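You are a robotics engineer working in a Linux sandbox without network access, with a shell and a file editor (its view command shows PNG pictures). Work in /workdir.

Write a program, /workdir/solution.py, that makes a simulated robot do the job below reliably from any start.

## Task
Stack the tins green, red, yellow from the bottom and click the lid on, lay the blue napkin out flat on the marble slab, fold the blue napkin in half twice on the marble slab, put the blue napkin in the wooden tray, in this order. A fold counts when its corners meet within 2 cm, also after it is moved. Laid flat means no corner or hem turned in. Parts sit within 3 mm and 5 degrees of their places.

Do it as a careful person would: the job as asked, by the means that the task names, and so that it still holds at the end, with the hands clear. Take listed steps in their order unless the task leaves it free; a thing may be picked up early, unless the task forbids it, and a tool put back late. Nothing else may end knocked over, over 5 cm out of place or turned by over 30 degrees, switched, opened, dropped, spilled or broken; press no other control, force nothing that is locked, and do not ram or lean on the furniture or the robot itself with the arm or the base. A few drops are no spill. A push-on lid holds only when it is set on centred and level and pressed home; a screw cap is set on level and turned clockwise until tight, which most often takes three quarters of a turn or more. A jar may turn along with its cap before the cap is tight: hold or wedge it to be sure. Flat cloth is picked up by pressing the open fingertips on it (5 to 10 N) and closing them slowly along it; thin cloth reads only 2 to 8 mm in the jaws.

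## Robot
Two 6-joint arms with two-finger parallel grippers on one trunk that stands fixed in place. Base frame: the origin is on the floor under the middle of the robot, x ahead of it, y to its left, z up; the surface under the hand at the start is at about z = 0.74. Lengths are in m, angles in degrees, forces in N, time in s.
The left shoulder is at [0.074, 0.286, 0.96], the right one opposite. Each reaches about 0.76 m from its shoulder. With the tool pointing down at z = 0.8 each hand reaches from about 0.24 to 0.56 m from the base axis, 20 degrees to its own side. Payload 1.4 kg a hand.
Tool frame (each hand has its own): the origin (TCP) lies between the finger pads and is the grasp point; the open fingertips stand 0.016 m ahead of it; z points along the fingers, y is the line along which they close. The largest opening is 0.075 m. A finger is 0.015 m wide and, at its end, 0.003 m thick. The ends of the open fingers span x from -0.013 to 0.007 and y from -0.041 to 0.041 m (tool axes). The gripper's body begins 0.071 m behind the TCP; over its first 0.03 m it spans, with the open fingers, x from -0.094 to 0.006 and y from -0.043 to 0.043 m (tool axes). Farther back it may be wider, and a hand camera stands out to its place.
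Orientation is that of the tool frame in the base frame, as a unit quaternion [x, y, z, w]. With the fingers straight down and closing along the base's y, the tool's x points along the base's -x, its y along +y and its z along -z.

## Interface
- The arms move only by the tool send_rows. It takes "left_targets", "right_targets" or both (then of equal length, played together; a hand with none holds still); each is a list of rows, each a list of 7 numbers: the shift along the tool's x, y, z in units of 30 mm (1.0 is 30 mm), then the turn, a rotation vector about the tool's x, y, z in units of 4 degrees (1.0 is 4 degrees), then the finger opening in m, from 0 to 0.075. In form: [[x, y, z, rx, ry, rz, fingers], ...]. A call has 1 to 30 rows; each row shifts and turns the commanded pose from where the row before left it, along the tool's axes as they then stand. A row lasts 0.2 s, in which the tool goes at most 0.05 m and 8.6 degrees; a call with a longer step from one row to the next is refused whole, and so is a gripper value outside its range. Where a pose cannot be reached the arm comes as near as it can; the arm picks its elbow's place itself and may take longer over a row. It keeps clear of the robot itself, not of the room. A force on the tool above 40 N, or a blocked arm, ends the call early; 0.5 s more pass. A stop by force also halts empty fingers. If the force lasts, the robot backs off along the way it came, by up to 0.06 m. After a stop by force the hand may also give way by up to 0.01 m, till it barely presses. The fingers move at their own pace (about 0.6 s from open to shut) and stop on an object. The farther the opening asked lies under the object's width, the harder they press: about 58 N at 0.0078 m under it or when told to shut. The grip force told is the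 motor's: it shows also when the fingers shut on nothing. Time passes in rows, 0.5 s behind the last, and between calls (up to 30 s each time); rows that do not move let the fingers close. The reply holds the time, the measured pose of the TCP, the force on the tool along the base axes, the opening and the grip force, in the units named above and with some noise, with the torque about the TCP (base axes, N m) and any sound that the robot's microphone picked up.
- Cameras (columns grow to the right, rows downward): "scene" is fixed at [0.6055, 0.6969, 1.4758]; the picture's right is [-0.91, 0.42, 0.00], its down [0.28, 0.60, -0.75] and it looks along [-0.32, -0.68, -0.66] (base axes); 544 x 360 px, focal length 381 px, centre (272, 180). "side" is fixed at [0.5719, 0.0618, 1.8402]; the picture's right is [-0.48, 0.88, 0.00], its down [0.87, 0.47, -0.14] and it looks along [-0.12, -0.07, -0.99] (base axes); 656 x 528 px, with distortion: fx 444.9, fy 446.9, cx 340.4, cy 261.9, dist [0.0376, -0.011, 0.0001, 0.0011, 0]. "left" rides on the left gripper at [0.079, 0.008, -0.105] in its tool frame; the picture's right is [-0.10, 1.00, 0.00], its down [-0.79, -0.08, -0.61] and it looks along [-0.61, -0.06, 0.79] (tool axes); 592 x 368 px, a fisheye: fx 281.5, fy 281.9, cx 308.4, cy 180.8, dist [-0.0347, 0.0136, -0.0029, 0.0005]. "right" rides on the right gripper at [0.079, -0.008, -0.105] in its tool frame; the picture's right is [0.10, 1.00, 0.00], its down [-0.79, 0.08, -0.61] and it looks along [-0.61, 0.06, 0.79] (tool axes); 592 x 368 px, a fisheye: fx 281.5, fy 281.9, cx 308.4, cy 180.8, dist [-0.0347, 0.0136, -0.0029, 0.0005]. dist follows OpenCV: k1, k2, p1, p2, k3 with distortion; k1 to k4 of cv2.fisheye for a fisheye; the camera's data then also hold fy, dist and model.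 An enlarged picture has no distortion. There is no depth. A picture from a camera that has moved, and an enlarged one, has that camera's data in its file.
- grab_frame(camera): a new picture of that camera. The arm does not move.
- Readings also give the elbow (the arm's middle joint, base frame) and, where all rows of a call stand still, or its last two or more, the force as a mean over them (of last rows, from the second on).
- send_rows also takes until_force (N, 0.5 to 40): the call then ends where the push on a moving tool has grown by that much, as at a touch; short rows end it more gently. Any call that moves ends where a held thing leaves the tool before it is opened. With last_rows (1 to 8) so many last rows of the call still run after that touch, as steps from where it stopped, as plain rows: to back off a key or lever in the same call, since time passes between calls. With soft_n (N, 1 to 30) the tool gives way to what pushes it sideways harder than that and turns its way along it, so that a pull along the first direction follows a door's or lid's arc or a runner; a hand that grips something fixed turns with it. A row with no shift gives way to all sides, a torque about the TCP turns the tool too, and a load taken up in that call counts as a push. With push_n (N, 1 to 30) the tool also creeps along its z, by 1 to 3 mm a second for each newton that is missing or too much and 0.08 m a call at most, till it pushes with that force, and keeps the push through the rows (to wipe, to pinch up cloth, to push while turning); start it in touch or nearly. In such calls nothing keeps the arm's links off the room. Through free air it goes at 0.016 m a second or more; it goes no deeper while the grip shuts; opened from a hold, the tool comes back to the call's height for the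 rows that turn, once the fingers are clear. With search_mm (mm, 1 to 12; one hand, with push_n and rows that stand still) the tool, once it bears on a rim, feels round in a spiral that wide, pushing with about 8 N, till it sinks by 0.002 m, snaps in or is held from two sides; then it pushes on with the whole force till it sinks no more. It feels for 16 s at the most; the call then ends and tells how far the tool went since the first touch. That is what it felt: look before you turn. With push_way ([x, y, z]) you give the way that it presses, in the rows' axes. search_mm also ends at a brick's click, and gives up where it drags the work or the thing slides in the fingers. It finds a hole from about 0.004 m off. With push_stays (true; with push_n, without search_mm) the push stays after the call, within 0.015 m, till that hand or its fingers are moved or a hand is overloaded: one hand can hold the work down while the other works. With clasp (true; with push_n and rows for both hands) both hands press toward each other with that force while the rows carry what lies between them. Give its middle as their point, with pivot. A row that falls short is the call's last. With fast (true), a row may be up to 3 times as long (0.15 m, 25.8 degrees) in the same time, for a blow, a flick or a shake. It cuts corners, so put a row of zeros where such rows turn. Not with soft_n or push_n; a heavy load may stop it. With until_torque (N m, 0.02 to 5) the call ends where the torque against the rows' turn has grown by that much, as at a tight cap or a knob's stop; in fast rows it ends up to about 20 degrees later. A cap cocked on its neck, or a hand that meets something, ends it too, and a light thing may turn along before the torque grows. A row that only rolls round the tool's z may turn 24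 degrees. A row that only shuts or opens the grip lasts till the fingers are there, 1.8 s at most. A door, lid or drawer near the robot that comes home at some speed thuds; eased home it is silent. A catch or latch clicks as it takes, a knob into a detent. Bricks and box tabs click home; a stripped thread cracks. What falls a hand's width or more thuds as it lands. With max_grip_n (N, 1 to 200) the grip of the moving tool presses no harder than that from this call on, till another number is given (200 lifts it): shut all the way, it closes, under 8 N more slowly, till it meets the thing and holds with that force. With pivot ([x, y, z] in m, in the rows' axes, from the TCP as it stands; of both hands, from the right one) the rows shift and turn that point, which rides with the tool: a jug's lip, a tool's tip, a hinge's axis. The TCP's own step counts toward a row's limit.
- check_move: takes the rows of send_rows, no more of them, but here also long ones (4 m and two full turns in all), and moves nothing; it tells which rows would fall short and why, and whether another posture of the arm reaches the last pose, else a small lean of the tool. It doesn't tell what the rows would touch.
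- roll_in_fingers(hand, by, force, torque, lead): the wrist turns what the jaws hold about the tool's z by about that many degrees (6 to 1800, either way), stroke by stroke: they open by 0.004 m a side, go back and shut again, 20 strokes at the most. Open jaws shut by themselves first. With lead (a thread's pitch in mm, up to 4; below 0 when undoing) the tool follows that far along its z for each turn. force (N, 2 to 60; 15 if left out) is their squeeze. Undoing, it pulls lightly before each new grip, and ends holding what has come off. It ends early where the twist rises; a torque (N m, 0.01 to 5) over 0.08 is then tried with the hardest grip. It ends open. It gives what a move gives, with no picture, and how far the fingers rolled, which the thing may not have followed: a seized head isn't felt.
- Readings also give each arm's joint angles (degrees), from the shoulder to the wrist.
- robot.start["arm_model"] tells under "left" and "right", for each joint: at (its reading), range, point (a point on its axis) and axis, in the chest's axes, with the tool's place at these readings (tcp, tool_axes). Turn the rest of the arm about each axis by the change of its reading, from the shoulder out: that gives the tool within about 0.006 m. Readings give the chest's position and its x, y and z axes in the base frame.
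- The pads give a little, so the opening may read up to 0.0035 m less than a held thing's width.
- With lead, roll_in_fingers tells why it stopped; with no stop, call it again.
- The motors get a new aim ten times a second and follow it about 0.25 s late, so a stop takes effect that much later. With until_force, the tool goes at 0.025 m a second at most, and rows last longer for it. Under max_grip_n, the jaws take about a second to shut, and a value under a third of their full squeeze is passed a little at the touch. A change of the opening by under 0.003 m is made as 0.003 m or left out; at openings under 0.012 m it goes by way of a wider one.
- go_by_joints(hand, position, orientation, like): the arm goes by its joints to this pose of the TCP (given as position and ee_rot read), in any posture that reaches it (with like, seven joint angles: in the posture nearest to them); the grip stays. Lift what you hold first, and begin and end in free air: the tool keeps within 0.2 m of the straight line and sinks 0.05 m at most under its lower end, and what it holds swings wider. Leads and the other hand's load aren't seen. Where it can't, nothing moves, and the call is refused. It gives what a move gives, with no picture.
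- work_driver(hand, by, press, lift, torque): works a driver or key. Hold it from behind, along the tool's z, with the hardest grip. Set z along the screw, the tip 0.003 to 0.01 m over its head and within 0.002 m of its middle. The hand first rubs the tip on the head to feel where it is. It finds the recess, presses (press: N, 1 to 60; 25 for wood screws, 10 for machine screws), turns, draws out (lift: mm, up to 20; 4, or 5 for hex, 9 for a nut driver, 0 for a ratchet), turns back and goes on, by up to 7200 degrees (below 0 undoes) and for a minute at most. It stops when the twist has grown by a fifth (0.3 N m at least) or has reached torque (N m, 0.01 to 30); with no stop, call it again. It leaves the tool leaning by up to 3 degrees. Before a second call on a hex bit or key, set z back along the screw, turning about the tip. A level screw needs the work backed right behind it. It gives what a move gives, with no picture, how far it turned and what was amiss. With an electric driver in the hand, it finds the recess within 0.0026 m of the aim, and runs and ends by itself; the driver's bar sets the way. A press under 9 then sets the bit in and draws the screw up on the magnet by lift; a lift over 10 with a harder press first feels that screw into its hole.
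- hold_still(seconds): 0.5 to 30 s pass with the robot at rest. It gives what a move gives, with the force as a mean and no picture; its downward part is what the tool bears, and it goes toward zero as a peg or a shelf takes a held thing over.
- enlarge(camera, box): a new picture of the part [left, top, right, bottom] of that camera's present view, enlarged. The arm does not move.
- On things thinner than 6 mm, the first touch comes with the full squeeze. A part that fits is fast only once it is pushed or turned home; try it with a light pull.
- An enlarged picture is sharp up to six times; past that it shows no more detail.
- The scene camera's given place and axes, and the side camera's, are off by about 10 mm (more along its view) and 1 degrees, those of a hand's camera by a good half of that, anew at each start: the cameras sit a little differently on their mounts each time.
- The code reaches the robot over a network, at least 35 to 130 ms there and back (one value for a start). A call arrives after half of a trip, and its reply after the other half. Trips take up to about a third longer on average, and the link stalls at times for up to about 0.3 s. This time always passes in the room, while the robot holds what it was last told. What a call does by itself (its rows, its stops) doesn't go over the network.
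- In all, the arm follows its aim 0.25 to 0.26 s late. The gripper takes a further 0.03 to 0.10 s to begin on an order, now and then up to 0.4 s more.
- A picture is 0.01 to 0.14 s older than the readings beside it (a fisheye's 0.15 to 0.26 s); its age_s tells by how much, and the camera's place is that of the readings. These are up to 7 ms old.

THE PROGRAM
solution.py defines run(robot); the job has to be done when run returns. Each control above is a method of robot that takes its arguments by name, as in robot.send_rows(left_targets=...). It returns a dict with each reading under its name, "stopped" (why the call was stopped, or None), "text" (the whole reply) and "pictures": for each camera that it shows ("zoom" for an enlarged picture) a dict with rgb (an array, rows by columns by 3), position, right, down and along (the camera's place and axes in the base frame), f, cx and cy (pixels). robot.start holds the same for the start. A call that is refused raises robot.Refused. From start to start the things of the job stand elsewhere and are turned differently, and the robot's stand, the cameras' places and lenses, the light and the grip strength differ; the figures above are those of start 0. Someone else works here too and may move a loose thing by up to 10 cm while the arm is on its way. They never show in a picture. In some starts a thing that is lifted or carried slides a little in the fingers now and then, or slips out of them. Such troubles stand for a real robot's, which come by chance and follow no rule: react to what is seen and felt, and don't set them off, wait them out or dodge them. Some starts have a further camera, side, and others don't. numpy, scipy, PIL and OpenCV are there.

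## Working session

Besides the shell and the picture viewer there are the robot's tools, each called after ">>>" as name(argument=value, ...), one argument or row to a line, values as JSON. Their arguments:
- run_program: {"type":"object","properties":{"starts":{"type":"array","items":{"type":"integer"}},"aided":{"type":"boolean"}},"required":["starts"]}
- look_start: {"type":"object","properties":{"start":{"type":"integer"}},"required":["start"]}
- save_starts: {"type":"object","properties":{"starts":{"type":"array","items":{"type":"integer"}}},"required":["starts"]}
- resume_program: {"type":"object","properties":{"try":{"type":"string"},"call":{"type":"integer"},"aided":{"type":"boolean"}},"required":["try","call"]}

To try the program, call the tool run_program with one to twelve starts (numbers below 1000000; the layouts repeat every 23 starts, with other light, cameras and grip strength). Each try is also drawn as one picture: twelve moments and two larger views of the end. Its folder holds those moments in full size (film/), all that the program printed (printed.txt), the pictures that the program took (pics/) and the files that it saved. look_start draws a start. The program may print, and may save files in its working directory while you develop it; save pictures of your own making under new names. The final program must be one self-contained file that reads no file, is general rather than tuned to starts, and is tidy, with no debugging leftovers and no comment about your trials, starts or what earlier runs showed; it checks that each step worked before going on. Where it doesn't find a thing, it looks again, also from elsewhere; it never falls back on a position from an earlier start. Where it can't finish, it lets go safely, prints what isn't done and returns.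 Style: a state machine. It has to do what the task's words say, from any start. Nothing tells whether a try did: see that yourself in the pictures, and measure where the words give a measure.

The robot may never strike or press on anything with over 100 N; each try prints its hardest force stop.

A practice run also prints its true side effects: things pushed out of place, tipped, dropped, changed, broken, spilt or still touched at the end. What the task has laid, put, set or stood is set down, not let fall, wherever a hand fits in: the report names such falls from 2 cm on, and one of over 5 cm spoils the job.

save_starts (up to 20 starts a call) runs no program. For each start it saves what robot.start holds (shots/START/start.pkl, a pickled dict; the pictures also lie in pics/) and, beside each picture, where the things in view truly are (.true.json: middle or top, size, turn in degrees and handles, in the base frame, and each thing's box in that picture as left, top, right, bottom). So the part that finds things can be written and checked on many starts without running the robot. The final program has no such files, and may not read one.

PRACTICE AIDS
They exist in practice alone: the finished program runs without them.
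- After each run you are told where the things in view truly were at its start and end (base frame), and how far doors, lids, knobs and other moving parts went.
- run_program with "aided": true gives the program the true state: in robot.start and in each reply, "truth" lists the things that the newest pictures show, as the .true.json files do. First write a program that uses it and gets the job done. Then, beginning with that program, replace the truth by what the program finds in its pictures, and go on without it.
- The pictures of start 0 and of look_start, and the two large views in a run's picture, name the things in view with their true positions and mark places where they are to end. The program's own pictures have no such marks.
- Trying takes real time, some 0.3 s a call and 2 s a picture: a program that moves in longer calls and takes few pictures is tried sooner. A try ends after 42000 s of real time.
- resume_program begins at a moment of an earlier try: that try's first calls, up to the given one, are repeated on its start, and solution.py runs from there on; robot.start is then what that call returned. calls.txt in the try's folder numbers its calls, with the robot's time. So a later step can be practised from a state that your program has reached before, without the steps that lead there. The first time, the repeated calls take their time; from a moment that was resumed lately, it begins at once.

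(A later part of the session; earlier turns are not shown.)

```bash
cd /workdir && cat src/e_napkin.py
```

```text
def within_reach(middle, sides, reach):
    """Draws a point between the hands towards the robot till neither hand is farther than reach from its arm's foot."""
    limits = [arm.chain.foot[0] + np.sqrt(reach ** 2 - (middle + side - arm.chain.foot)[1] ** 2) for arm, side in sides.items()]
    return np.r_[min(middle[0], *limits), middle[1:]]


class Napkin:
    """The napkin: how it lies, and how it is spread, folded and put away."""

    def __init__(self, rig):
        self.rig, self.hands = rig, ClothHands(rig)
        self.cloth, self.pale_hems = None, None
        self.spine = -AHEAD

    @property
    def bench(self):
        """The near middle of the place, in reach of both arms, where the napkin is spread."""
        x, y, z = self.rig.slab.centre
        return np.array([max(x - 0.13, 0.29), y - 0.12, z])

    @property
    def mat(self):
        """Where the middle of the flat napkin belongs: wholly on the slab, and as handy for both arms as that allows."""
        centre = self.rig.slab.centre
        return centre + np.clip(level(0.42 * AHEAD - centre), -0.015, 0.015)

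    @property
    def lane(self):
        """Where the middle of the doubled napkin belongs: easy to lay out and to fold again."""
        x, y, z = self.rig.slab.centre
        return np.array([np.clip(0.385, x - 0.09, x + 0.02), y - 0.015, z])

    # ------------------------------------------------------------ looking

    def ground(self, centre, reach):
        """A plan of the surface that cloth would lie on; it bridges the step round the slab."""
        plan, slab = Plan(centre, reach, 0.001), self.rig.slab
        bridge = slab.centre[2] - np.maximum(slab.beyond(plan.points) - 0.02, 0) / 3
        plan.points[..., 2] = np.maximum(self.rig.on_surface(plan.points)[..., 2], bridge)
        return plan

    def observe(self, centre, radius=0.21):
        """Looks with a free hand till all of the napkin has been seen, but for the end that the right hand may hold."""
        rig, holders, views = self.rig, self.hands.holders, []
        arm = rig.left if holders else rig.nearer(centre)
        if not holders:
            rig.rest(rig.other(arm))
        hidden = disc(centre, radius)
        while len(hidden) > 3 and len(views) < 4:
            views.append(rig.go_look(arm, rig.on_surface(np.r_[hidden, ring(centre, radius)])))
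            for top, width in (post for name, post in rig.posts.items() if name == "lid"):
                views[-1].cover(np.r_[ring(top, width + 0.004), ring(rig.on_surface(top), width + 0.004)])
            self.cloth = Cloth(self.ground(centre, 0.3), views)
            centre, hidden = self.cloth.centre, self.cloth.hidden
            if holders:
                hidden = hidden[hidden[:, 1] > self.cloth.outline[:, 1].max() - 0.15]

    def look_closer(self, arm, spot):
        """Renews the picture of the napkin round a spot by a view from straight above."""
        self.rig.rest(self.rig.other(arm))
        self.cloth = Cloth(self.cloth.plan, [self.rig.go_look(arm, disc(spot, 0.1)), *self.cloth.views])

    def search(self):
        """Finds the napkin where it was last seen, or else round the slab."""
        slab = self.rig.slab.centre
        zones = [slab + [0.1, -0.32, 0], slab, self.bench + 0.2 * AHEAD, slab + [0.1, 0.3, 0], slab + [0, -0.55, 0]]
        for zone in zones if self.cloth is None else [self.cloth.centre, *zones]:
            with contextlib.suppress(Setback):
                return self.observe(zone)
        raise Setback("the napkin is nowhere in sight")

    def locate_tray(self):
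        """Finds the tray where it was last seen, or else round the slab."""
        rig = self.rig
        zones = [rig.slab.centre + [x, y, 0] for x, y in ((0.1, 0.32), (0.2, 0.3), (0, 0.36), (0.1, -0.32))]
        for zone in zones if rig.tray is None else [rig.tray.centre, *zones]:
            zone = at_height(zone, rig.table + TRAY_HEIGHT)
            for _ in range(2):
                view = rig.go_look(rig.nearer(zone), disc(zone, 0.19))
                score, tray = find_tray(view, zone)
                if score > 0.55 and view.shows(tray.outline(4)).mean() > 0.8:
                    rig.tray = tray
                    return
                zone = tray.centre if score > 0.3 else zone
        raise Setback("the wooden tray is not in sight")

    def shows_near_hem(self):
        right, left = self.cloth.near_hem()
        return (0.2 if self.cloth.share > 0.52 else 0.26) < norm(left - right) < 0.335 and self.cloth.share > 0.45

    def has_shape(self, depth, width, slack):
        """Whether the napkin is a rectangle of these measures, with no hem or corner in by more than a slack."""
        corners = self.cloth.corners
        sides = np.roll(corners, -1, 0) - corners
        border = (corners + np.linspace(0, 1, 12)[:, None, None] * sides).reshape(-1, 3)
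        lacks = [depth, width] * 2 - norm(sides)
        return lacks.min() > -0.03 and max(lacks.max(), self.cloth.gaps(border).max()) < slack

    def is_nearly_flat(self):
        return self.cloth.share > 0.82 and self.has_shape(NAPKIN_SIDE, NAPKIN_SIDE, 0.085)

    def is_flat(self):
        return self.has_shape(0.307, 0.307, 0.011) and self.cloth.share > 0.995 and self.cloth.has_sharp_corners()

    def is_halved(self):
        return self.cloth.evenness > 0.47 and (self.has_shape(0.154, 0.311, 0.025) or self.has_shape(0.311, 0.154, 0.025))

    def lies_at(self, place):
        return norm(level(self.cloth.centre - place)) < 0.025 and abs(self.skew_to(self.rig.slab)) < 0.12

    def is_on_slab(self):
        return self.rig.slab.beyond(self.cloth.outline).max() < 0.003

    def is_quartered(self):
        return self.cloth.evenness > 0.47 and self.has_shape(0.154, 0.154, 0.025)

    def is_folded(self):
        return self.is_halved() or self.is_quartered()

    def is_in_tray(self):
        return self.rig.tray.beyond(self.cloth.outline).max() < 0

    # ------------------------------------------------------------ spreading

    def take_hem(self, arm, costs, keenness):
        """Pinches the outline where these costs and those of the pinch are least, and elsewhere while it catches several layers."""
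        cloth, hands = self.cloth, self.hands
        costs = costs + 30 * np.maximum(arm.distance(cloth.outline) - 0.6, 0)
        for thickest in (0.0028, 0.0028, np.inf):
            options = [(costs[i], Bite(cloth.outline[i], cloth.inward[i], keenness)) for i in np.argsort(costs)[:80:4]]
            bite = min(options, key=lambda option: option[0] + hands.plan_pinches({arm: option[1]})[1])[1]
            hands.pinch({arm: bite})
            if arm.opening < thickest:
                break
            hands.release([arm])
            costs = costs + 4 * (norm(cloth.outline - bite.edge) < 0.055)

    def take_corner(self, arm, peel=False):
        """Takes a hem beside what looks most like a free corner; to peel, and of a folded napkin, the top layer alone."""
        cloth = self.cloth
        if self.is_folded():
            return self.take_top_layer(arm, self.folded[0], unit(legs_of(self.folded)[0].sum(0)))
        if peel:
            best = np.argmax(cloth.cornerness - 10 * np.maximum(arm.distance(cloth.outline) - 0.6, 0))
            return self.take_top_layer(arm, cloth.outline[best], cloth.inward[best])
        merits = 3 * cloth.cornerness + 8 * norm(cloth.outline - cloth.centre)
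        tips = merits == ndimage.maximum_filter1d(merits, 21, mode="wrap")
        merits = merits[tips] + self.rig.random.normal(0, 0.3, tips.sum())
        costs = (50 * np.abs(cdist(cloth.outline, cloth.outline[tips]) - 0.03) - merits).min(1)
        return self.take_hem(arm, costs - cloth.hemness, 0.7)

    def take_top_layer(self, arm, corner, inward):
        """Takes a ridge near a corner by its crest, higher up each time that a lower layer comes with it."""
        for lift, thickest in (0.009, 0.002), (0.012, 0.002), (0.014, 0.0023), (0.01, 0.0066):
            across = yawed(self.rig.random.choice([-1, 1]) * np.pi / 4) @ inward
            bites = {arm: Bite.astride(corner + self.rig.random.uniform(0.05, 0.062) * inward, across, 0.042, 3.0)}
            self.hands.touch(bites, 6)
            if self.hands.gather(bites, lift, thickest):
                return
        raise Setback("the top layer did not come up")

    def is_in_reach(self):
        return self.rig.right.distance(self.folded[0] if self.is_folded() else self.cloth.outline).min() < 0.62

    def fetch(self):
        """Brings the napkin into the right arm's reach."""
        arm = self.rig.left
        self.rig.rest(self.rig.right)
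        self.take_corner(arm)
        self.hands.carry({arm: [arm.tip + 0.15 * UP, self.rig.slab.centre + 0.36 * UP, self.bench + [0.08, 0, 0.04]]})
        self.hands.release([arm])

    def draw_out(self, peel):
        """Lets the napkin hang from the right hand and drags it out to the right, so that a corner trails."""
        rig, arm, slab = self.rig, self.rig.right, self.rig.slab.centre
        start = np.array([self.bench[0] + 0.06, min(slab[1] + 0.13, 0.19), slab[2] + 0.42])
        end = rig.on_surface(start - min(0.52, start[1] + 0.43) * LEFT) + 0.03 * UP
        rig.rest(rig.left)
        self.take_corner(arm, peel)
        self.hands.carry({arm: [arm.tip + 0.15 * UP, at_height((arm.tip + start) / 2, start[2] - 0.01), *drape(start, end)]})
        self.observe(end + 0.31 * LEFT, 0.15)

    def stretch(self):
        """Takes a hem well up from the trailing corner with the left hand and lays the napkin away, folded askew."""
        rig, cloth = self.rig, self.cloth
        spokes = norm(cloth.outline - cloth.outline[norm(cloth.outline - rig.right.tip).argmax()])
        self.take_hem(rig.left, 25 * np.abs(spokes - 0.13) - 1.5 * cloth.hemness, 1.0)
        span = norm(rig.left.tip - rig.right.tip) + 0.02
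        sides = {rig.left: span / 2 * LEFT, rig.right: -span / 2 * LEFT}
        end = within_reach(self.bench + 0.28 * AHEAD + 0.04 * UP, sides, 0.7)
        way = drape(self.bench + 0.27 * UP, end)
        self.hands.carry({arm: [arm.tip + 0.12 * UP, *way + side] for arm, side in sides.items()})
        self.hands.release(sides)
        self.observe(end + [-0.1, 0.04, 0], 0.23)

    def put_down(self):
        """Lowers whatever the hands still hold onto the bench and lets go."""
        hands = self.hands
        hands.holders = [arm for arm in hands.holders if hands.holds_cloth(arm)]
        if hands.holders:
            try:
                middle = np.mean([arm.tip for arm in hands.holders], axis=0)
                if middle[2] > self.bench[2] + 0.07:
                    for arm in set(self.rig.arms) - set(hands.holders):
                        self.rig.rest(arm)
                    hands.carry({arm: [arm.tip - middle + self.bench + [0.12, 0, 0.04]] for arm in hands.holders})
            finally:
                hands.release(hands.holders)

    # ------------------------------------------------------------ laying flat

    def take_near_hem(self, goal):
        """Pinches the near hem with both hands; returns their offsets from its middle once it runs across, and the twist to that."""
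        rig = self.rig
        right, left = self.cloth.near_hem()
        along = unit(level(left - right))
        inward, twist = np.cross(along, UP), np.pi / 2 - bearing(along)
        plans = []
        for insets in itertools.product((0.038, 0.052, 0.066), repeat=2):
            bites = {rig.left: Bite(left - insets[0] * along, inward), rig.right: Bite(right + insets[1] * along, inward)}
            sides = {arm: (bite.edge - (left + right) / 2) @ along * LEFT for arm, bite in bites.items()}
            for arm, side in sides.items():
                bites[arm].later = self.hands.overturn(arm, goal + side, twist)
            plans.append((self.hands.plan_pinches(bites)[1] + 20 * sum(insets), bites, sides))
        _, bites, sides = min(plans, key=lambda plan: plan[0])
        self.hands.pinch(bites)
        return sides, twist

    def lay_flat(self):
        """Lets the napkin hang by its near hem beyond the slab and draws it out towards the robot."""
        slab = self.rig.slab.centre
        end = slab - (NAPKIN_SIDE / 2 - 0.03) * AHEAD + 0.028 * UP
        taut = min((NAPKIN_SIDE + 0.015) / norm(np.subtract(*self.cloth.near_hem())), 1.1)
        sides, twist = self.take_near_hem(end)
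        top = within_reach(slab + 0.26 * AHEAD + 0.31 * UP, sides, 0.74)
        way = np.array([top, *drape(top - 0.05 * UP, end + 0.03 * AHEAD), end])
        self.hands.carry({arm: [arm.tip + 0.14 * UP, *way + taut * side] for arm, side in sides.items()}, twist, 0.9, 0.04)
        self.hands.release(sides)
        self.observe(slab, 0.23)

    def skew_to(self, square):
        """The least twist that sets the napkin's sides along those of a square."""
        near_right, far_right, far_left, near_left = self.cloth.corners
        return wrap(square.yaw - bearing(far_right + far_left - near_right - near_left), np.pi / 2)

    def slide_to(self, place, twist):
        middle = self.cloth.corners.mean(0)
        self.hands.slide(middle, place, twist, bearing(place - middle), np.array([0.02, 0, 0.05, -0.05]) * self.cloth.share)
        self.spine = yawed(twist) @ self.spine
        self.observe(place, norm(self.cloth.corners - middle).max() + 0.015)
        self.spine = legs_of(self.folded)[0, 1]

    def worst_flaw(self):
        """Where the napkin falls shortest of its square: that spot of the outline, the side's outward direction, and by how much."""
        cloth = self.cloth
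        sides = np.roll(cloth.box, -1, 0) - cloth.box
        border = cloth.box[:, None] + np.linspace(0.02, 0.98, 25)[:, None] * sides[:, None]
        gaps = cloth.gaps(border.reshape(-1, 3)).reshape(4, -1) + np.maximum(0.305 - np.roll(norm(sides), 1), 0)[:, None]
        side = self.rig.random.normal((gaps.max(1) + 2 * gaps.mean(1)) * [1, 1, 0.75, 1], 0.002).argmax()
        spot = cloth.outline[norm(cloth.outline - border[side, gaps[side].argmax()]).argmin()]
        return spot, unit(np.cross(sides[side], UP)), gaps[side].max()

    def scrape(self):
        """Slides the worst side off a free edge of the slab and back, so that the edge turns out what is tucked under."""
        slab, (_, side, gap) = self.rig.slab, self.worst_flaw()
        outward = max(slab.outward([0, 2, 3]), key=lambda way: way @ (side + 0.3 * AHEAD))
        twist = wrap(bearing(outward) - bearing(side))
        beyond = slab.centre + min(0.065 + max(1.7 * gap, 0.04), 0.17) * outward - 0.025 * abs(twist) * LEFT
        self.hands.slide(self.cloth.corners.mean(0), beyond, twist, bearing(side), [0, 0.05, -0.05, 0.1, -0.1])
        self.hands.slide(beyond, slab.centre, 0.0, bearing(slab.centre - beyond), [0.1, 0.05, 0, -0.05, -0.1])
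        self.observe(slab.centre, 0.23)

    def sweep(self):
        """Brushes outward over the worst flaw, to turn out what lies folded on top."""
        spot, _, gap = self.worst_flaw()
        inward = unit(self.cloth.inward[norm(self.cloth.outline - spot) < 0.015].sum(0))
        self.hands.sweep(self.rig.nearer(spot), spot + min(gap + 0.025, 0.055) * inward, -inward)
        self.observe(self.cloth.centre, 0.23)

    def slack_line(self):
        """The right and left corner of a hem that lies in waves, or else of a diagonal that is shorter than the other, if any."""
        rig, corners = self.rig, self.cloth.corners
        spans = cdist(corners, corners)
        lacks = {(0, 3): NAPKIN_SIDE - spans[0, 3], (1, 2): NAPKIN_SIDE - spans[1, 2],
                 (0, 2): spans[1, 3] - spans[0, 2], (1, 3): spans[0, 2] - spans[1, 3]}
        return next(((right, left) for (right, left), lack in lacks.items()
                     if lack > 0.006 and rig.slab.beyond(corners[[right, left]]).max() < 0.005
                     and max(rig.right.distance(corners[right]), rig.left.distance(corners[left])) < 0.68), None)

    def smooth(self):
        """Pulls the slack line taut."""
        cloth, (right, left) = self.cloth, self.slack_line()
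        spots = {arm: cloth.tip(i) + 0.013 * legs_of(cloth.corners)[i].sum(0) for arm, i in zip(self.rig.arms, (left, right))}
        taut = 1.032 * NAPKIN_SIDE * (np.sqrt(2) if left - right == 2 else 1)
        self.hands.pull_apart(spots, taut - norm(cloth.tip(left) - cloth.tip(right)))
        self.observe(cloth.centre, 0.23)

    # ------------------------------------------------------------ folding

    def take_middle_line(self, along, later):
        """Pinches up both ends of the middle line. Like the pale hem, it is the edge of a stripe, by which the hands find it."""
        rig, cloth, across = self.rig, self.cloth, np.cross(along, UP)
        beside = (np.sign(cloth.hem_tint(-across) - cloth.hem_tint(across)) * STRIPE_WIDTH / 2 - 0.0025) * across
        inward = {rig.left: -along, rig.right: along}
        ends = cloth.outline[np.abs((cloth.outline - cloth.corners.mean(0)) @ across) < 0.015]
        spots = {arm: np.median(ends[(ends - cloth.centre) @ way < 0], 0) + 0.012 * way for arm, way in inward.items()}

        def shift(views, arm, point):
            return nearest_stripe(views, point + beside + 0.009 * inward[arm], across)

        bites = {arm: Bite.astride(spot + shift(cloth.views, arm, spot), across, 0.028) for arm, spot in spots.items()}
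        for arm, bite in bites.items():
            bite.later = later[arm]
        self.hands.touch(bites, 7, lambda arm: shift([rig.snapshot(arm, ring(arm.tip, 0.05))], arm, arm.tip))
        if not self.hands.gather(bites):
            raise Setback("the middle line did not come up in a clean ridge")

    def mismatch(self, index, pale_hems):
        """How far the top layer's corner lies from a corner of the folded napkin."""
        self.look_closer(self.rig.nearer(self.folded[index]), self.folded[index])
        return self.cloth.mismatch(self.folded[index], legs_of(self.folded)[index], pale_hems)

    def landing_mismatch(self, arm):
        """The same for the corner that trails from a hand which is laying the halves out, if that hand sees it."""
        index, inward = (2, -LEFT) if arm is self.rig.left else (1, LEFT)
        middle = self.rig.on_surface(arm.tip + 0.1 * AHEAD + 0.035 * inward)
        view = self.rig.snapshot(arm, disc(middle, 0.11))
        cloth = Cloth(self.ground(middle, 0.075), [view])
        if not view.shows(ring(cloth.corners[index], 0.008)).all():
            return 0.0
        return cloth.mismatch(cloth.corners[index], legs_of(cloth.corners)[index], self.pale_hems[index])

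    def land(self, top, way, sides):
        """Lowers the hanging halves from the top along a way, and anew while their corners do not come to lie together."""
        for tolerance in (0.009, 0.01, 0.011, 0.012, np.inf):
            self.rig.wait(1.0)
            self.hands.carry({arm: way + side for arm, side in sides.items()})
            if max(map(self.landing_mismatch, sides)) <= tolerance:
                break
            self.hands.carry({arm: [at_height(way[-2], top[2]), top] + side for arm, side in sides.items()})

    def fold_once(self):
        """Lifts the napkin by its middle line and lays the hanging halves out together; returns by how much their corners miss."""
        rig, hands, corners = self.rig, self.hands, self.cloth.corners
        self.pale_hems = self.cloth.pale_hems()
        middle, along = corners.mean(0), unit(corners[2:].sum(0) - corners[:2].sum(0))
        sides = {rig.left: 0.146 * LEFT, rig.right: -0.146 * LEFT}
        top, twist = self.lane + [0.19, 0, 0.16], np.pi / 2 - bearing(along)
        rise = np.array([at_height(0.6 * middle + 0.4 * top, top[2] - 0.01), top])
        descent = np.r_[drape(top - [0.07, 0, 0.028], self.lane + [-0.055, 0, 0.015], 0.85), [self.lane + [-0.06, 0, 0.013]]]
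        self.take_middle_line(along, {arm: hands.stiff_carry(arm, descent[-1:] + side, yawed(twist)) for arm, side in sides.items()})
        hands.carry({arm: [arm.tip + 0.05 * UP, *rise + side] for arm, side in sides.items()}, twist)
        self.land(top, descent[:5], sides)
        hands.carry({arm: descent[5:] + side for arm, side in sides.items()}, 0.0, 0.6)
        hands.release(sides)
        self.spine = -AHEAD
        self.observe(self.lane, 0.2)
        return max(self.mismatch(index, self.pale_hems[index + 1, ::-1]) for index in (0, 1))

    @property
    def folded(self):
        """The folded napkin's corners on the slab's level, anticlockwise, ending with those of its last fold."""
        corners = at_height(self.cloth.corners, self.rig.slab.centre[2])
        return np.roll(corners, -np.argmax(unit(np.roll(corners, -1, 0) - corners) @ np.cross(self.spine, UP)), 0)

    def overhangs(self):
        """Whether the doubled napkin's near corners stick out from the slab enough for a grip, and too little to droop."""
        near, far = self.folded[:2]
        return 0.015 < self.rig.slab.beyond(near) < 0.0225 and abs(bearing(far - near) - 0.5) < 0.2

    def slide_out(self):
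        """Turns the doubled napkin askew, and slides it till its near corners overhang the slab's right edge."""
        slab, corners = self.rig.slab, self.folded
        twist = slab.yaw + np.radians(30) - bearing(corners[1] - corners[0])
        overhang = -0.02 if abs(twist) > 0.25 else 0.021 if slab.beyond(corners[0]) < 0.019 else 0.017
        goal = slab.centre + np.array([max(0.36 - slab.centre[0], -0.1), slab.side / 2 + overhang]) @ slab.outward([0, 3])
        self.slide_to(goal - yawed(twist) @ (corners[0] - corners.mean(0)), twist)
        self.look_closer(self.rig.right, self.folded[0])

    def see_lower_corner(self, guess):
        """Looks from the left hand, past the lifted end, at the far end; returns its right corner and that corner's legs.

        Waves in the right hem mislead so low a view, so the corner is measured off from the crease.
        """
        middle = guess + [0.06, 0.08, 0]
        cloth = Cloth(self.ground(middle, 0.14), [self.rig.look(self.rig.left, disc(middle, 0.2))])
        front = cloth.outline[:, 0] > cloth.outline[:, 0].max() - 0.04
        crease_end = max(cloth.outline[front], key=lambda point: point @ (AHEAD + LEFT))
        start, end = fit_line(cloth.outline[front & (cloth.inward[:, 0] < -0.8)], crease_end - 0.12 * LEFT, crease_end)
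        legs = unit([np.cross(UP, end - start), end - start])
        back, leftward = legs @ (cloth.outline - start).T
        return start + (leftward[back < 0.035].max(initial=0.08) - 0.145) * legs[1], legs

    def review_lower_corner(self, corner, legs):
        """Corrects that corner sideways by the right hand's view, the more the steeper it is."""
        view = self.rig.look(self.rig.right, disc(corner, 0.12))
        seen = Cloth(self.ground(corner + 0.04 * legs[1], 0.09), [view]).sharpen(corner, legs)
        return corner + 0.85 * unit(view.eye - corner)[2] * ((seen - corner) @ legs[1]) * legs[1]

    def fold_twice(self):
        """Turns the near end over onto the far one, held at its corners and at its crease; returns by how much the corners miss."""
        rig, hands, slab = self.rig, self.hands, self.rig.slab
        near, far, _, crease_end = corners = self.folded
        (onward, leftward), _, _, (crease, _) = legs_of(corners)
        goal = np.r_[max(0.46, slab.centre[0]), slab.centre[1] - 0.125, slab.centre[2]]
        slants = {rig.right: hands.scoop(rig.right, near, legs_of(corners)[0], goal), rig.left: -0.85}
        inward = yawed(slants[rig.left]) @ crease
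        hands.pinch({rig.left: Bite(crease_end + 0.021 * (crease - leftward) - 0.03 * inward, inward, 20.0, 0.03,
                                    np.radians((3, 1.5, 4.5)[hands.misses % 3]), hands.overturn(rig.left, goal + 0.14 * LEFT, 1.0))})
        gathered = {rig.left: [-0.007, 0.005], rig.right: [-0.004, -0.005]}
        holds = {arm: level(arm.tip - near) @ np.linalg.pinv([onward, leftward]) + gathered[arm] for arm in rig.arms}

        def lead(corner, legs, pace, *stations):
            hands.turn_over({arm: corner + hold @ legs for arm, hold in holds.items()}, slants, -legs[0], pace, stations)

        lead(goal, [-AHEAD, LEFT], 0.025, [-0.17, 0.04, 50], [-0.18, 0.09, 60], [-0.18, 0.13, 70], [-0.18, 0.175, 80], [-0.16, 0.155, 86])
        corner, legs = self.see_lower_corner(goal)
        drift = np.r_[np.clip((goal + 0.04 * LEFT - corner) @ legs[0], -0.03, 0.03), 0.008, 0]
        lead(goal + drift, [-AHEAD, LEFT], 0.02, [-0.135, 0.153, 92], [-0.11, 0.137, 100], [-0.088, 0.116, 110], [-0.068, 0.094, 115])
        corner, legs = self.see_lower_corner(goal)
        corner = self.review_lower_corner(corner, legs)
        lead(corner, legs, 0.015, [-0.05, 0.07, 120], [-0.034, 0.047, 120], [-0.018, 0.026, 120], [-0.003, 0.009, 120])
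        hands.release([rig.left])
        hands.release([rig.right])
        self.spine = legs[0]
        self.observe(corner + NAPKIN_SIDE / 4 * legs.sum(0), 0.13)
        return self.mismatch(0, self.pale_hems[0])

    # ------------------------------------------------------------ putting away

    @property
    def trayward(self):
        """The direction along the tray's sides that leads from the slab into it."""
        return max(self.rig.tray.outward(np.arange(4)), key=lambda out: out @ (self.rig.tray.centre - self.rig.slab.centre))

    def line_up(self):
        """Slides the packet to where the slab lies straight before the tray, and turns its last fold that way."""
        slab, tray, corners = self.rig.slab, self.rig.tray, self.folded
        twist = wrap(bearing(self.trayward) - bearing(corners[2:].mean(0) - corners.mean(0)))
        place = tray.centre - (self.trayward @ (tray.centre - slab.centre) - 0.06) * self.trayward
        self.slide_to(slab.centre + np.clip(level(place - slab.centre), -0.11, 0.11), twist)

    def put_away(self):
        """Pinches the packet across its last fold and draws it over the rim, that fold first; returns by how much its corners miss."""
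        rig, tray = self.rig, self.rig.tray
        arm, corners, onward = rig.nearer(tray.centre), self.folded, self.trayward
        edge = corners[2:].mean(0)
        spoke = edge - corners.mean(0)
        twist = wrap(bearing(onward) - bearing(spoke))
        end = at_height(tray.centre + (norm(spoke) - 0.008) * onward, rig.table + TRAY_FLOOR + 0.01)
        way = end + np.array([[-0.26, 0.025], [-0.2, 0.045], [-0.14, 0.055], [-0.09, 0.05], [-0.045, 0.035], [0, 0]]) @ [onward, UP]
        way = way[(way - edge) @ onward >= min((end - edge) @ onward, 0)]
        bite = Bite(edge, -unit(spoke), 20.0, 0.022 + 0.003 * (self.hands.misses % 3), np.radians(8),
                    self.hands.stiff_carry(arm, way, yawed(twist)))
        self.hands.pinch({arm: bite})
        self.hands.carry({arm: [arm.tip + 0.02 * UP + 0.01 * onward, *way]}, twist, 0.0, 0.015, 100)
        self.hands.release([arm])
        self.spine = onward
        self.observe(tray.centre, 0.16)
        return self.mismatch(0, self.pale_hems[0])
```

```bash
cd /workdir && cat src/e_cloth.py
```

```text
# ---------------------------------------------------------------- handling cloth

@dataclass
class Bite:
    """A pinch at the cloth's edge: the point on the edge, the direction into the cloth, and how much that direction matters."""
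    edge: np.ndarray
    inward: np.ndarray
    keenness: float = 3.0
    depth: float = 0.028
    dip: float = np.radians(2)
    later: callable = lambda poses, yaws: 0

    @classmethod
    def astride(cls, point, across, width, keenness=30.0):
        """A pinch with both fingertips on the cloth, which raises a ridge through a point."""
        return cls(point - (width / 2 - 0.01) * across, across, keenness, width - 0.01, 0.0)

    @property
    def width(self):
        return self.depth + 0.01

    @property
    def middle(self):
        return self.edge + (self.depth - self.width / 2) * self.inward


def drape(start, end, curve=1.25):
    """Points from a high start to a low end along which hanging cloth is laid out without slack."""
    heights = np.linspace(1, 0, 7)[:, None]
    return end + level(start - end) * heights ** curve + (start - end) * UP * heights


def flap_pose(tip, onward, side, slant, angle):
    """The pose of a hand, its camera to one side, that took cloth at a slant to the onward direction and has turned it over by an angle."""
    upright = hand_pose(tip, bearing(onward) + side * np.pi / 2, np.clip(slant, -1, 1), bearing(onward) + np.pi / 2)
    return pose(turn((angle - np.pi / 2)[..., None] * np.cross(UP, onward)) @ upright[..., :3, :3], tip)


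class ClothHands:
    """Pinching cloth up, carrying it and letting it go, with one hand or both."""

    def __init__(self, rig):
        self.rig = rig
        self.holders, self.misses = [], 0

    # ------------------------------------------------------------ planning

    def pinch_options(self, arm, bite, other_balls):
        """The cheapest hand poses for a bite, the outer fingertip a little the lower, and their costs."""
        rolls, tilts = np.radians(combinations(np.arange(-112.5, 113, 7.5), np.arange(-42, 46, 6)))
        yaws = arm.outward(bite.middle) + rolls + wrap(bearing(bite.inward) - arm.outward(bite.middle), np.radians(7.5))
        fingertips = bite.middle + np.array([-1, 1])[:, None, None] * bite.width / 2 * heading(yaws + np.pi / 2)
        surfaces = self.rig.on_surface(np.concatenate([fingertips + offset for offset in ring(0, 0.012, 4)]))[..., 2]
        lowest_edge = np.clip(0.05 * tilts, -0.008, 0.006)[:, None] * AHEAD
        middles = at_height(fingertips.mean(0), surfaces.max(0) + bite.width / 2 * np.sin(bite.dip))
        poses = hand_pose(middles, yaws, tilts) @ pose(np.eye(3), -lowest_edge)
        poses[:, :3, :3] = turn(bite.dip * np.cross(bite.inward, UP)) @ poses[:, :3, :3]
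        askew = wrap(yaws + np.pi / 2 - bearing(bite.inward), np.pi)
        costs = (sum(self.rig.strain(arm, shifted(poses, lift * UP), 0.04, other_balls=other_balls) for lift in (0, 0.035))
                 + bite.keenness * askew ** 2 + bite.later(poses, yaws) + tilts ** 2 + 0.02 * rolls ** 2 + 200 * np.ptp(surfaces, axis=0))
        cheapest = np.argsort(costs)[:100]
        return poses[cheapest], costs[cheapest]

    def plan_pinches(self, bites):
        """A pose for each hand's bite, and their cost."""
        other_balls = NO_ARM if len(bites) == 2 else None
        poses, costs = zip(*(self.pinch_options(arm, bite, other_balls) for arm, bite in bites.items()))
        total = costs[0]
        if len(bites) == 2:
            first, second = (arm.balls(arm.solve(options)[0], 0.04) for arm, options in zip(bites, poses))
            apart = arms_apart(first[:, None], second)
            total = costs[0][:, None] + costs[1] + np.where(apart > 0.012, np.maximum(1 - apart / 0.04, 0), np.inf)
        picks = np.unravel_index(total.argmin(), total.shape)
        return {arm: options[pick] for arm, options, pick in zip(bites, poses, picks)}, total.min()

    @staticmethod
    def overturn(arm, goal, twist):
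        """The cost of pinching so that the wrist is overturned once it has made a twist on its way to a goal."""
        return lambda poses, yaws: 3 * np.maximum(np.abs(yaws + twist - arm.outward(goal)) - 1.85, 0) ** 2

    def stiff_carry(self, arm, way, turned):
        """The cost of pinching so that the hand, once turned, cannot keep its attitude along a way."""
        return lambda poses, yaws: 3 * np.minimum(self.rig.strain(arm, pose(turned @ poses[:, :3, :3], way[:, None]), 0.025, (), NO_ARM), 2).mean(0)

    def nearest_route(self, arm, wishes, other_balls=None, rigour=5):
        """Hand poses at the wished places; where reach and room demand it they lean about the held edge, or else wring it."""
        steps = np.array([-75, -58, -42, -28, -16, -7, 0, 7, 16, 28, 42, 58, 75])
        rolls, slants, leans = np.radians(combinations(steps[1:-1], steps, np.arange(-78, 79, 13)))
        closing = wishes[:, None, :3, 1]
        turns = yawed(rolls) @ turn(leans[:, None] * unit(np.cross(UP, closing))) @ turn(slants[:, None] * closing)
        options = pose(turns @ wishes[:, None, :3, :3], wishes[:, None, :3, 3])
        late = 8 * np.linspace(0, 1, len(wishes))[:, None] ** 8
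        costs = (0.5 + late) * leans ** 2 + (rigour + late) * (rolls ** 2 + slants ** 2) + 100 * (arm.chain.solve(options)[1] < 0)
        kept = np.arange(len(wishes))[:, None], np.argsort(costs)[:, :600]
        costs = costs[kept] + 3 * self.rig.strain(arm, options[kept], 0.025, other_balls=other_balls)
        return self.rig.cheapest_route(arm, options[kept], costs, arm.pose)

    def nearest_routes(self, wishes, rigour):
        """The same for all holding hands, which keep clear of each other."""
        plans = []
        for order in itertools.permutations(wishes):
            routes, total, balls = {}, 0.0, None if len(wishes) == 1 else NO_ARM
            for arm in order:
                routes[arm], cost = self.nearest_route(arm, wishes[arm], balls, rigour)
                total, balls = total + cost, arm.balls(arm.solve(routes[arm])[0], 0.025)[:, None]
            plans.append((routes, total))
        routes, total = min(plans, key=lambda plan: plan[1])
        if np.isinf(total):
            raise Setback("no free way for the napkin")
        return routes

    def plan_carry(self, ways, twist, lean, rigour):
        """Routes through each hand's points; the hands turn by twist and end leaning into the last leg."""
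        ways = {arm: np.array([arm.tip, *way]) for arm, way in ways.items()}
        legs = np.diff(list(ways.values()), axis=1)
        counts = np.ceil(norm(legs).max(0) / 0.044).astype(int)
        shares = np.linspace(0, 1, counts.sum() + 1)[1:]
        lean_axis = np.cross(UP, unit(level(legs[:, -1].sum(0))))
        turns = turn(lean * shares[:, None] ** 2 * lean_axis) @ yawed(twist * np.minimum(2 * shares, 1))
        wishes = {arm: pose(turns @ arm.pose[:3, :3],
                            np.concatenate([np.linspace(a, b, n + 1)[1:] for a, b, n in zip(way, way[1:], counts)]))
                  for arm, way in ways.items()}
        return self.nearest_routes(wishes, rigour)

    # ------------------------------------------------------------ doing

    @staticmethod
    def holds_cloth(arm):
        return 0.0008 < arm.opening < 0.02

    def check_hold(self, arms):
        if not all(map(self.holds_cloth, arms)):
            raise Setback("the napkin slipped from the fingers")

    def touch(self, bites, force, misfit=lambda arm: np.zeros(3)):
        """Presses each hand's fingertips on the cloth at its bite, and again while misfit asks for a shift."""
        rig = self.rig
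        for other in map(rig.other, reversed(bites)):
            if other not in self.holders:
                rig.rest(other)
        poses, cost = self.plan_pinches(bites)
        if np.isinf(cost):
            raise Setback("the napkin cannot be reached there")
        for arm, target in poses.items():
            rig.travel(arm, shifted(target, 0.035 * UP - 0.025 * target[:3, 2]), bites[arm].width)
        over = {arm: shifted(target, 0.007 * UP) for arm, target in poses.items()}
        rig.follow({arm: [shifted(target, 0.025 * UP), target] for arm, target in over.items()}, 0.015)
        for leeway in (0.0016, 0.0016, 0.0021, 0.0026, np.inf):
            rig.settle(over, 0.0012, 3)
            rig.press(dict.fromkeys(over, -force * UP), 2, 0.006)
            shifts = {arm: misfit(arm) for arm in over}
            over = {arm: shifted(over[arm], shift) for arm, shift in shifts.items() if norm(shift) > leeway}
            if not over:
                break
            rig.follow({arm: [shifted(arm.pose, 0.012 * UP), target] for arm, target in over.items()}, 0.015)

    def pinch(self, bites):
        """Shuts the fingertips slowly along the cloth, the inner ones staying put; after a miss they press harder."""
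        rig = self.rig
        self.touch(bites, 6 + 2 * (self.misses % 3))
        self.holders += bites
        rig.press({arm: 1.5 * bite.inward for arm, bite in bites.items()}, 1)
        shut = np.r_[np.linspace(0, 0.65, 7)[1:], 1]
        try:
            rig.send({arm: arm.shifted_aims(shut[:, None] * bite.width / 2 * bite.inward) for arm, bite in bites.items()},
                     {arm: (1 - shut) * bite.width for arm, bite in bites.items()})
        except Setback:
            rig.set_jaws(dict.fromkeys(bites, 0.0))
        self.misses = 0 if all(map(self.holds_cloth, bites)) else self.misses + 1
        if self.misses:
            self.release(bites)
            raise Setback("the cloth did not come up between the fingers")

    def gather(self, bites, lift=0.0, thickest=0.0066):
        """Raises a ridge between the pressing fingertips and shuts them on it, lifted by so much; returns whether they hold it.

        A ridge that is too thick is spread again.
        """
        rig = self.rig
        pressed = {arm: [arm.aim] * 4 for arm in bites}

        def brush(first, last):
            rig.send(pressed, {arm: np.linspace(first, last, 4) * bite.width for arm, bite in bites.items()})

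        self.holders += bites
        try:
            brush(0.825, 0.3)
        except Setback:
            brush(0.3, 0.3)
        if lift:
            rig.send({arm: [arm.solve(shifted(arm.pose, lift * UP))[0]] * 2 for arm in bites})
        rig.set_jaws(dict.fromkeys(bites, 0.0))
        if not all(self.holds_cloth(arm) and arm.opening < thickest for arm in bites):
            self.holders = []
            rig.swing({arm: aims[0] for arm, aims in pressed.items()}, 0.006)
            brush(0.3, 1)
            self.withdraw(bites)
        return bool(self.holders)

    def pull_apart(self, spots, growth):
        """Presses both hands' shut fingertips on the cloth and draws them apart till their span has grown by so much."""
        rig = self.rig
        outward = {arm: unit(level(spot - spots[rig.other(arm)])) for arm, spot in spots.items()}
        self.touch({arm: Bite.astride(spot, outward[arm], 0.0, 0.3) for arm, spot in spots.items()}, 6)
        span = norm(rig.left.tip - rig.right.tip) + growth
        for friction, most in (0.01, 0.025), *[(0.002, 0.007)] * 3:
            lack = span - norm(rig.left.tip - rig.right.tip)
            if lack > 0.002:
                steps = np.linspace(0, min(lack / 2 + friction, most), 4)[1:, None]
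                rig.send({arm: arm.shifted_aims(steps * outward[arm]) for arm in spots})
        rig.swing({arm: arm.solve(shifted(arm.pose, 0.002 * UP))[0] for arm in spots}, 0.015)
        self.withdraw(spots)

    def scoop(self, arm, corner, legs, goal):
        """Takes a corner that overhangs the slab by its faces, so that it can be turned over ahead onto a goal; returns the grip's slant."""
        rig, gape = self.rig, 0.03
        depth = min(0.015, 0.72 * (rig.slab.beyond(corner) - 0.003))
        sides, slants = combinations([-1, 1], np.radians(np.arange(20, 71, 5)))
        pointings = bearing(legs[0]) + slants
        grips = hand_pose(corner + 0.0115 * legs.sum(0) + 0.005 * UP, pointings + sides * np.pi / 2, np.radians(62), pointings)
        unders = pose(grips[:, :3, :3], at_height(corner + depth * legs.sum(0), rig.table)) @ pose(np.eye(3), -gape / 2 * sides[:, None] * LEFT)
        readies = shifted(unders, 0.003 * UP - 0.035 * heading(pointings))
        ends = flap_pose(goal + 0.015 * UP, AHEAD, sides, slants, np.radians(np.arange(70, 121, 5))[:, None])
        rig.rest(rig.other(arm))
        costs = (rig.strain(arm, shifted(np.array([unders, readies]), 0.04 * UP), gape).sum(0)
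                 - 0.3 * (arm.solve(ends)[1] > 4).sum(0) + 1.2 * np.abs(slants - 0.8))
        if np.isinf(costs.min()):
            raise Setback("the napkin's corner cannot be reached there")
        best = costs.argmin()
        ready, under, grip = readies[best], unders[best], grips[best]
        rig.travel(arm, shifted(ready, 0.05 * UP), gape)
        rig.follow({arm: [shifted(ready, 0.01 * UP), ready]}, 0.015)
        rig.settle({arm: ready}, 0.0012, 3)
        rig.send({arm: arm.pushing(blend(shifted(ready, -0.004 * UP), under, np.linspace(0, 1, 13)), -2.5 * UP)})
        self.holders.append(arm)
        rig.send({arm: [arm.solve(grip)[0]] * 2}, {arm: gape * np.array([0.7, 0.45])})
        rig.settle({arm: grip}, 0.0012, 3)
        rig.set_jaws({arm: 0.0})
        if not 0.0014 < arm.opening < 0.0066:
            self.release([arm])
            raise Setback("the fingers did not catch both layers")
        return slants[best]

    def sweep(self, arm, spot, outward):
        """Pins the cloth at a spot with one fingertip while the other, a little higher, brushes outward over it."""
        bite = Bite(spot, -outward, 10.0, 0.004, np.radians(-2))
        openings = np.linspace(bite.width, JAW_OPEN, 10)[1:]
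        self.touch({arm: bite}, 4)
        self.rig.send({arm: arm.shifted_aims(0.6 * (openings - bite.width)[:, None] * outward)}, {arm: openings})
        self.withdraw([arm])

    def carry(self, ways, twist=0.0, lean=0.0, pace=0.03, rigour=5):
        """Takes the holding hands through their points, pausing at the top."""
        routes = self.plan_carry(ways, twist, lean, rigour)
        heights = np.mean(list(routes.values()), axis=0)[:, 2, 3]
        stops = sorted({0, 1 + heights.argmax(), len(heights)})
        for first, last in zip(stops, stops[1:]):
            self.rig.follow({arm: route[first:last] for arm, route in routes.items()}, pace)
            self.check_hold(ways)

    def turn_over(self, origins, slants, onward, pace, stations):
        """Takes an end, which each hand took at a slant to the onward direction, through stations: how far onward
        and up from each hand's origin, and by how many degrees it is turned over."""
        steps, angles = np.array(stations)[:, :2] @ [onward, UP], np.radians(stations)[:, 2]
        sides = {arm: -np.sign(arm.pose[:3, 1] @ yawed(slant) @ onward) for arm, slant in slants.items()}
        routes = self.nearest_routes({arm: flap_pose(origins[arm] + steps, onward, sides[arm], slants[arm], angles) for arm in sides}, 10)
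        self.rig.follow(routes, pace)
        self.rig.settle({arm: route[-1] for arm, route in routes.items()}, 0.002, 2)
        self.check_hold(routes)

    def release(self, arms):
        """Opens the jaws and draws the fingers out backwards."""
        rig, arms = self.rig, list(arms)
        self.holders = [arm for arm in self.holders if arm not in arms]
        rig.set_jaws(dict.fromkeys(arms, 0.025))
        self.withdraw(arms)

    def withdraw(self, arms):
        steps = np.array([[0, 0.002], [0.012, 0.002], [0.024, 0.002], [0.035, 0.004], [0.04, 0.015], [0.04, 0.035]])
        self.rig.follow({arm: self.nearest_route(arm, shifted(arm.pose, steps @ [-arm.pose[:3, 2], UP]))[0]
                         for arm in arms}, 0.014)

    def plan_slide(self, arm, start, goal, twist, facing, leads):
        """The cost of sliding cloth with an arm, that arm, and its hand's poses."""
        rig, best_lead = self.rig, leads[0]
        yaws, tilts, leads = combinations(facing + np.radians(np.arange(0, 360, 15)), np.radians(np.arange(-40, 41, 10)), leads)
        shares = np.linspace(0, 1, int(max(norm(goal - start) / 0.014, abs(twist) / 0.08)) + 4)[:, None]
        chords = shares * np.sinc(shares * twist / 2 / np.pi) / np.sinc(twist / 2 / np.pi)
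        middles = start + chords[..., None] * (yawed((shares - 1) * twist / 2) @ (goal - start))
        tips = middles + leads[:, None] * heading(facing + shares * twist)
        floor = rig.on_surface(goal)[2]
        poses = hand_pose(at_height(tips, floor + 0.006), yaws + shares * twist, tilts)
        stations = poses[np.linspace(0, len(poses) - 1, 5).astype(int)]
        costs = (sum(rig.strain(arm, shifted(stations, lift * UP), JAW_OPEN, (), NO_ARM).sum(0) for lift in (0, 0.035))
                 + 2 * wrap(yaws - facing, np.pi) ** 2 + tilts ** 2 + 30 * np.abs(leads - best_lead)
                 + 10 * (rig.on_surface(tips + ring(0, 0.015, 4)[:, None, None])[..., 2] != floor).any(1).mean(0))
        return costs.min(), arm, poses[:, costs.argmin()]

    def slide(self, start, goal, twist, facing, leads, force=10):
        """Moves flat cloth like a sheet, its middle from start to goal, under open fingertips that face a bearing.

        They press at one of the leads ahead of its middle, the first if they can.
        """
        rig = self.rig
        cost, arm, poses = min((self.plan_slide(arm, start, goal, twist, facing, leads) for arm in rig.arms), key=lambda plan: plan[0])
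        if np.isinf(cost):
            raise Setback("the napkin cannot be slid there")
        rig.rest(rig.other(arm))
        rig.travel(arm, shifted(poses[0], 0.035 * UP))
        rig.go(arm, poses[0], 0.015)
        rig.settle({arm: poses[0]}, 0.0015, 2)
        rig.press({arm: -force * UP}, 3)
        track, touched = arm.pushing(poses, -force * UP), arm.tip
        rig.send({arm: track[1:] - track[0] + arm.aim})
        lag = level(poses[-1, :3, 3] - poses[0, :3, 3] + touched - arm.tip)
        rig.swing({arm: arm.aim + arm.pushing(shifted(poses[-1], lag), -force * UP) - track[-1]}, 0.012)
        rig.swing({arm: arm.solve(shifted(arm.pose, 0.002 * UP))[0]}, 0.015)
        rig.go(arm, shifted(poses[-1], 0.035 * UP), 0.015)
```

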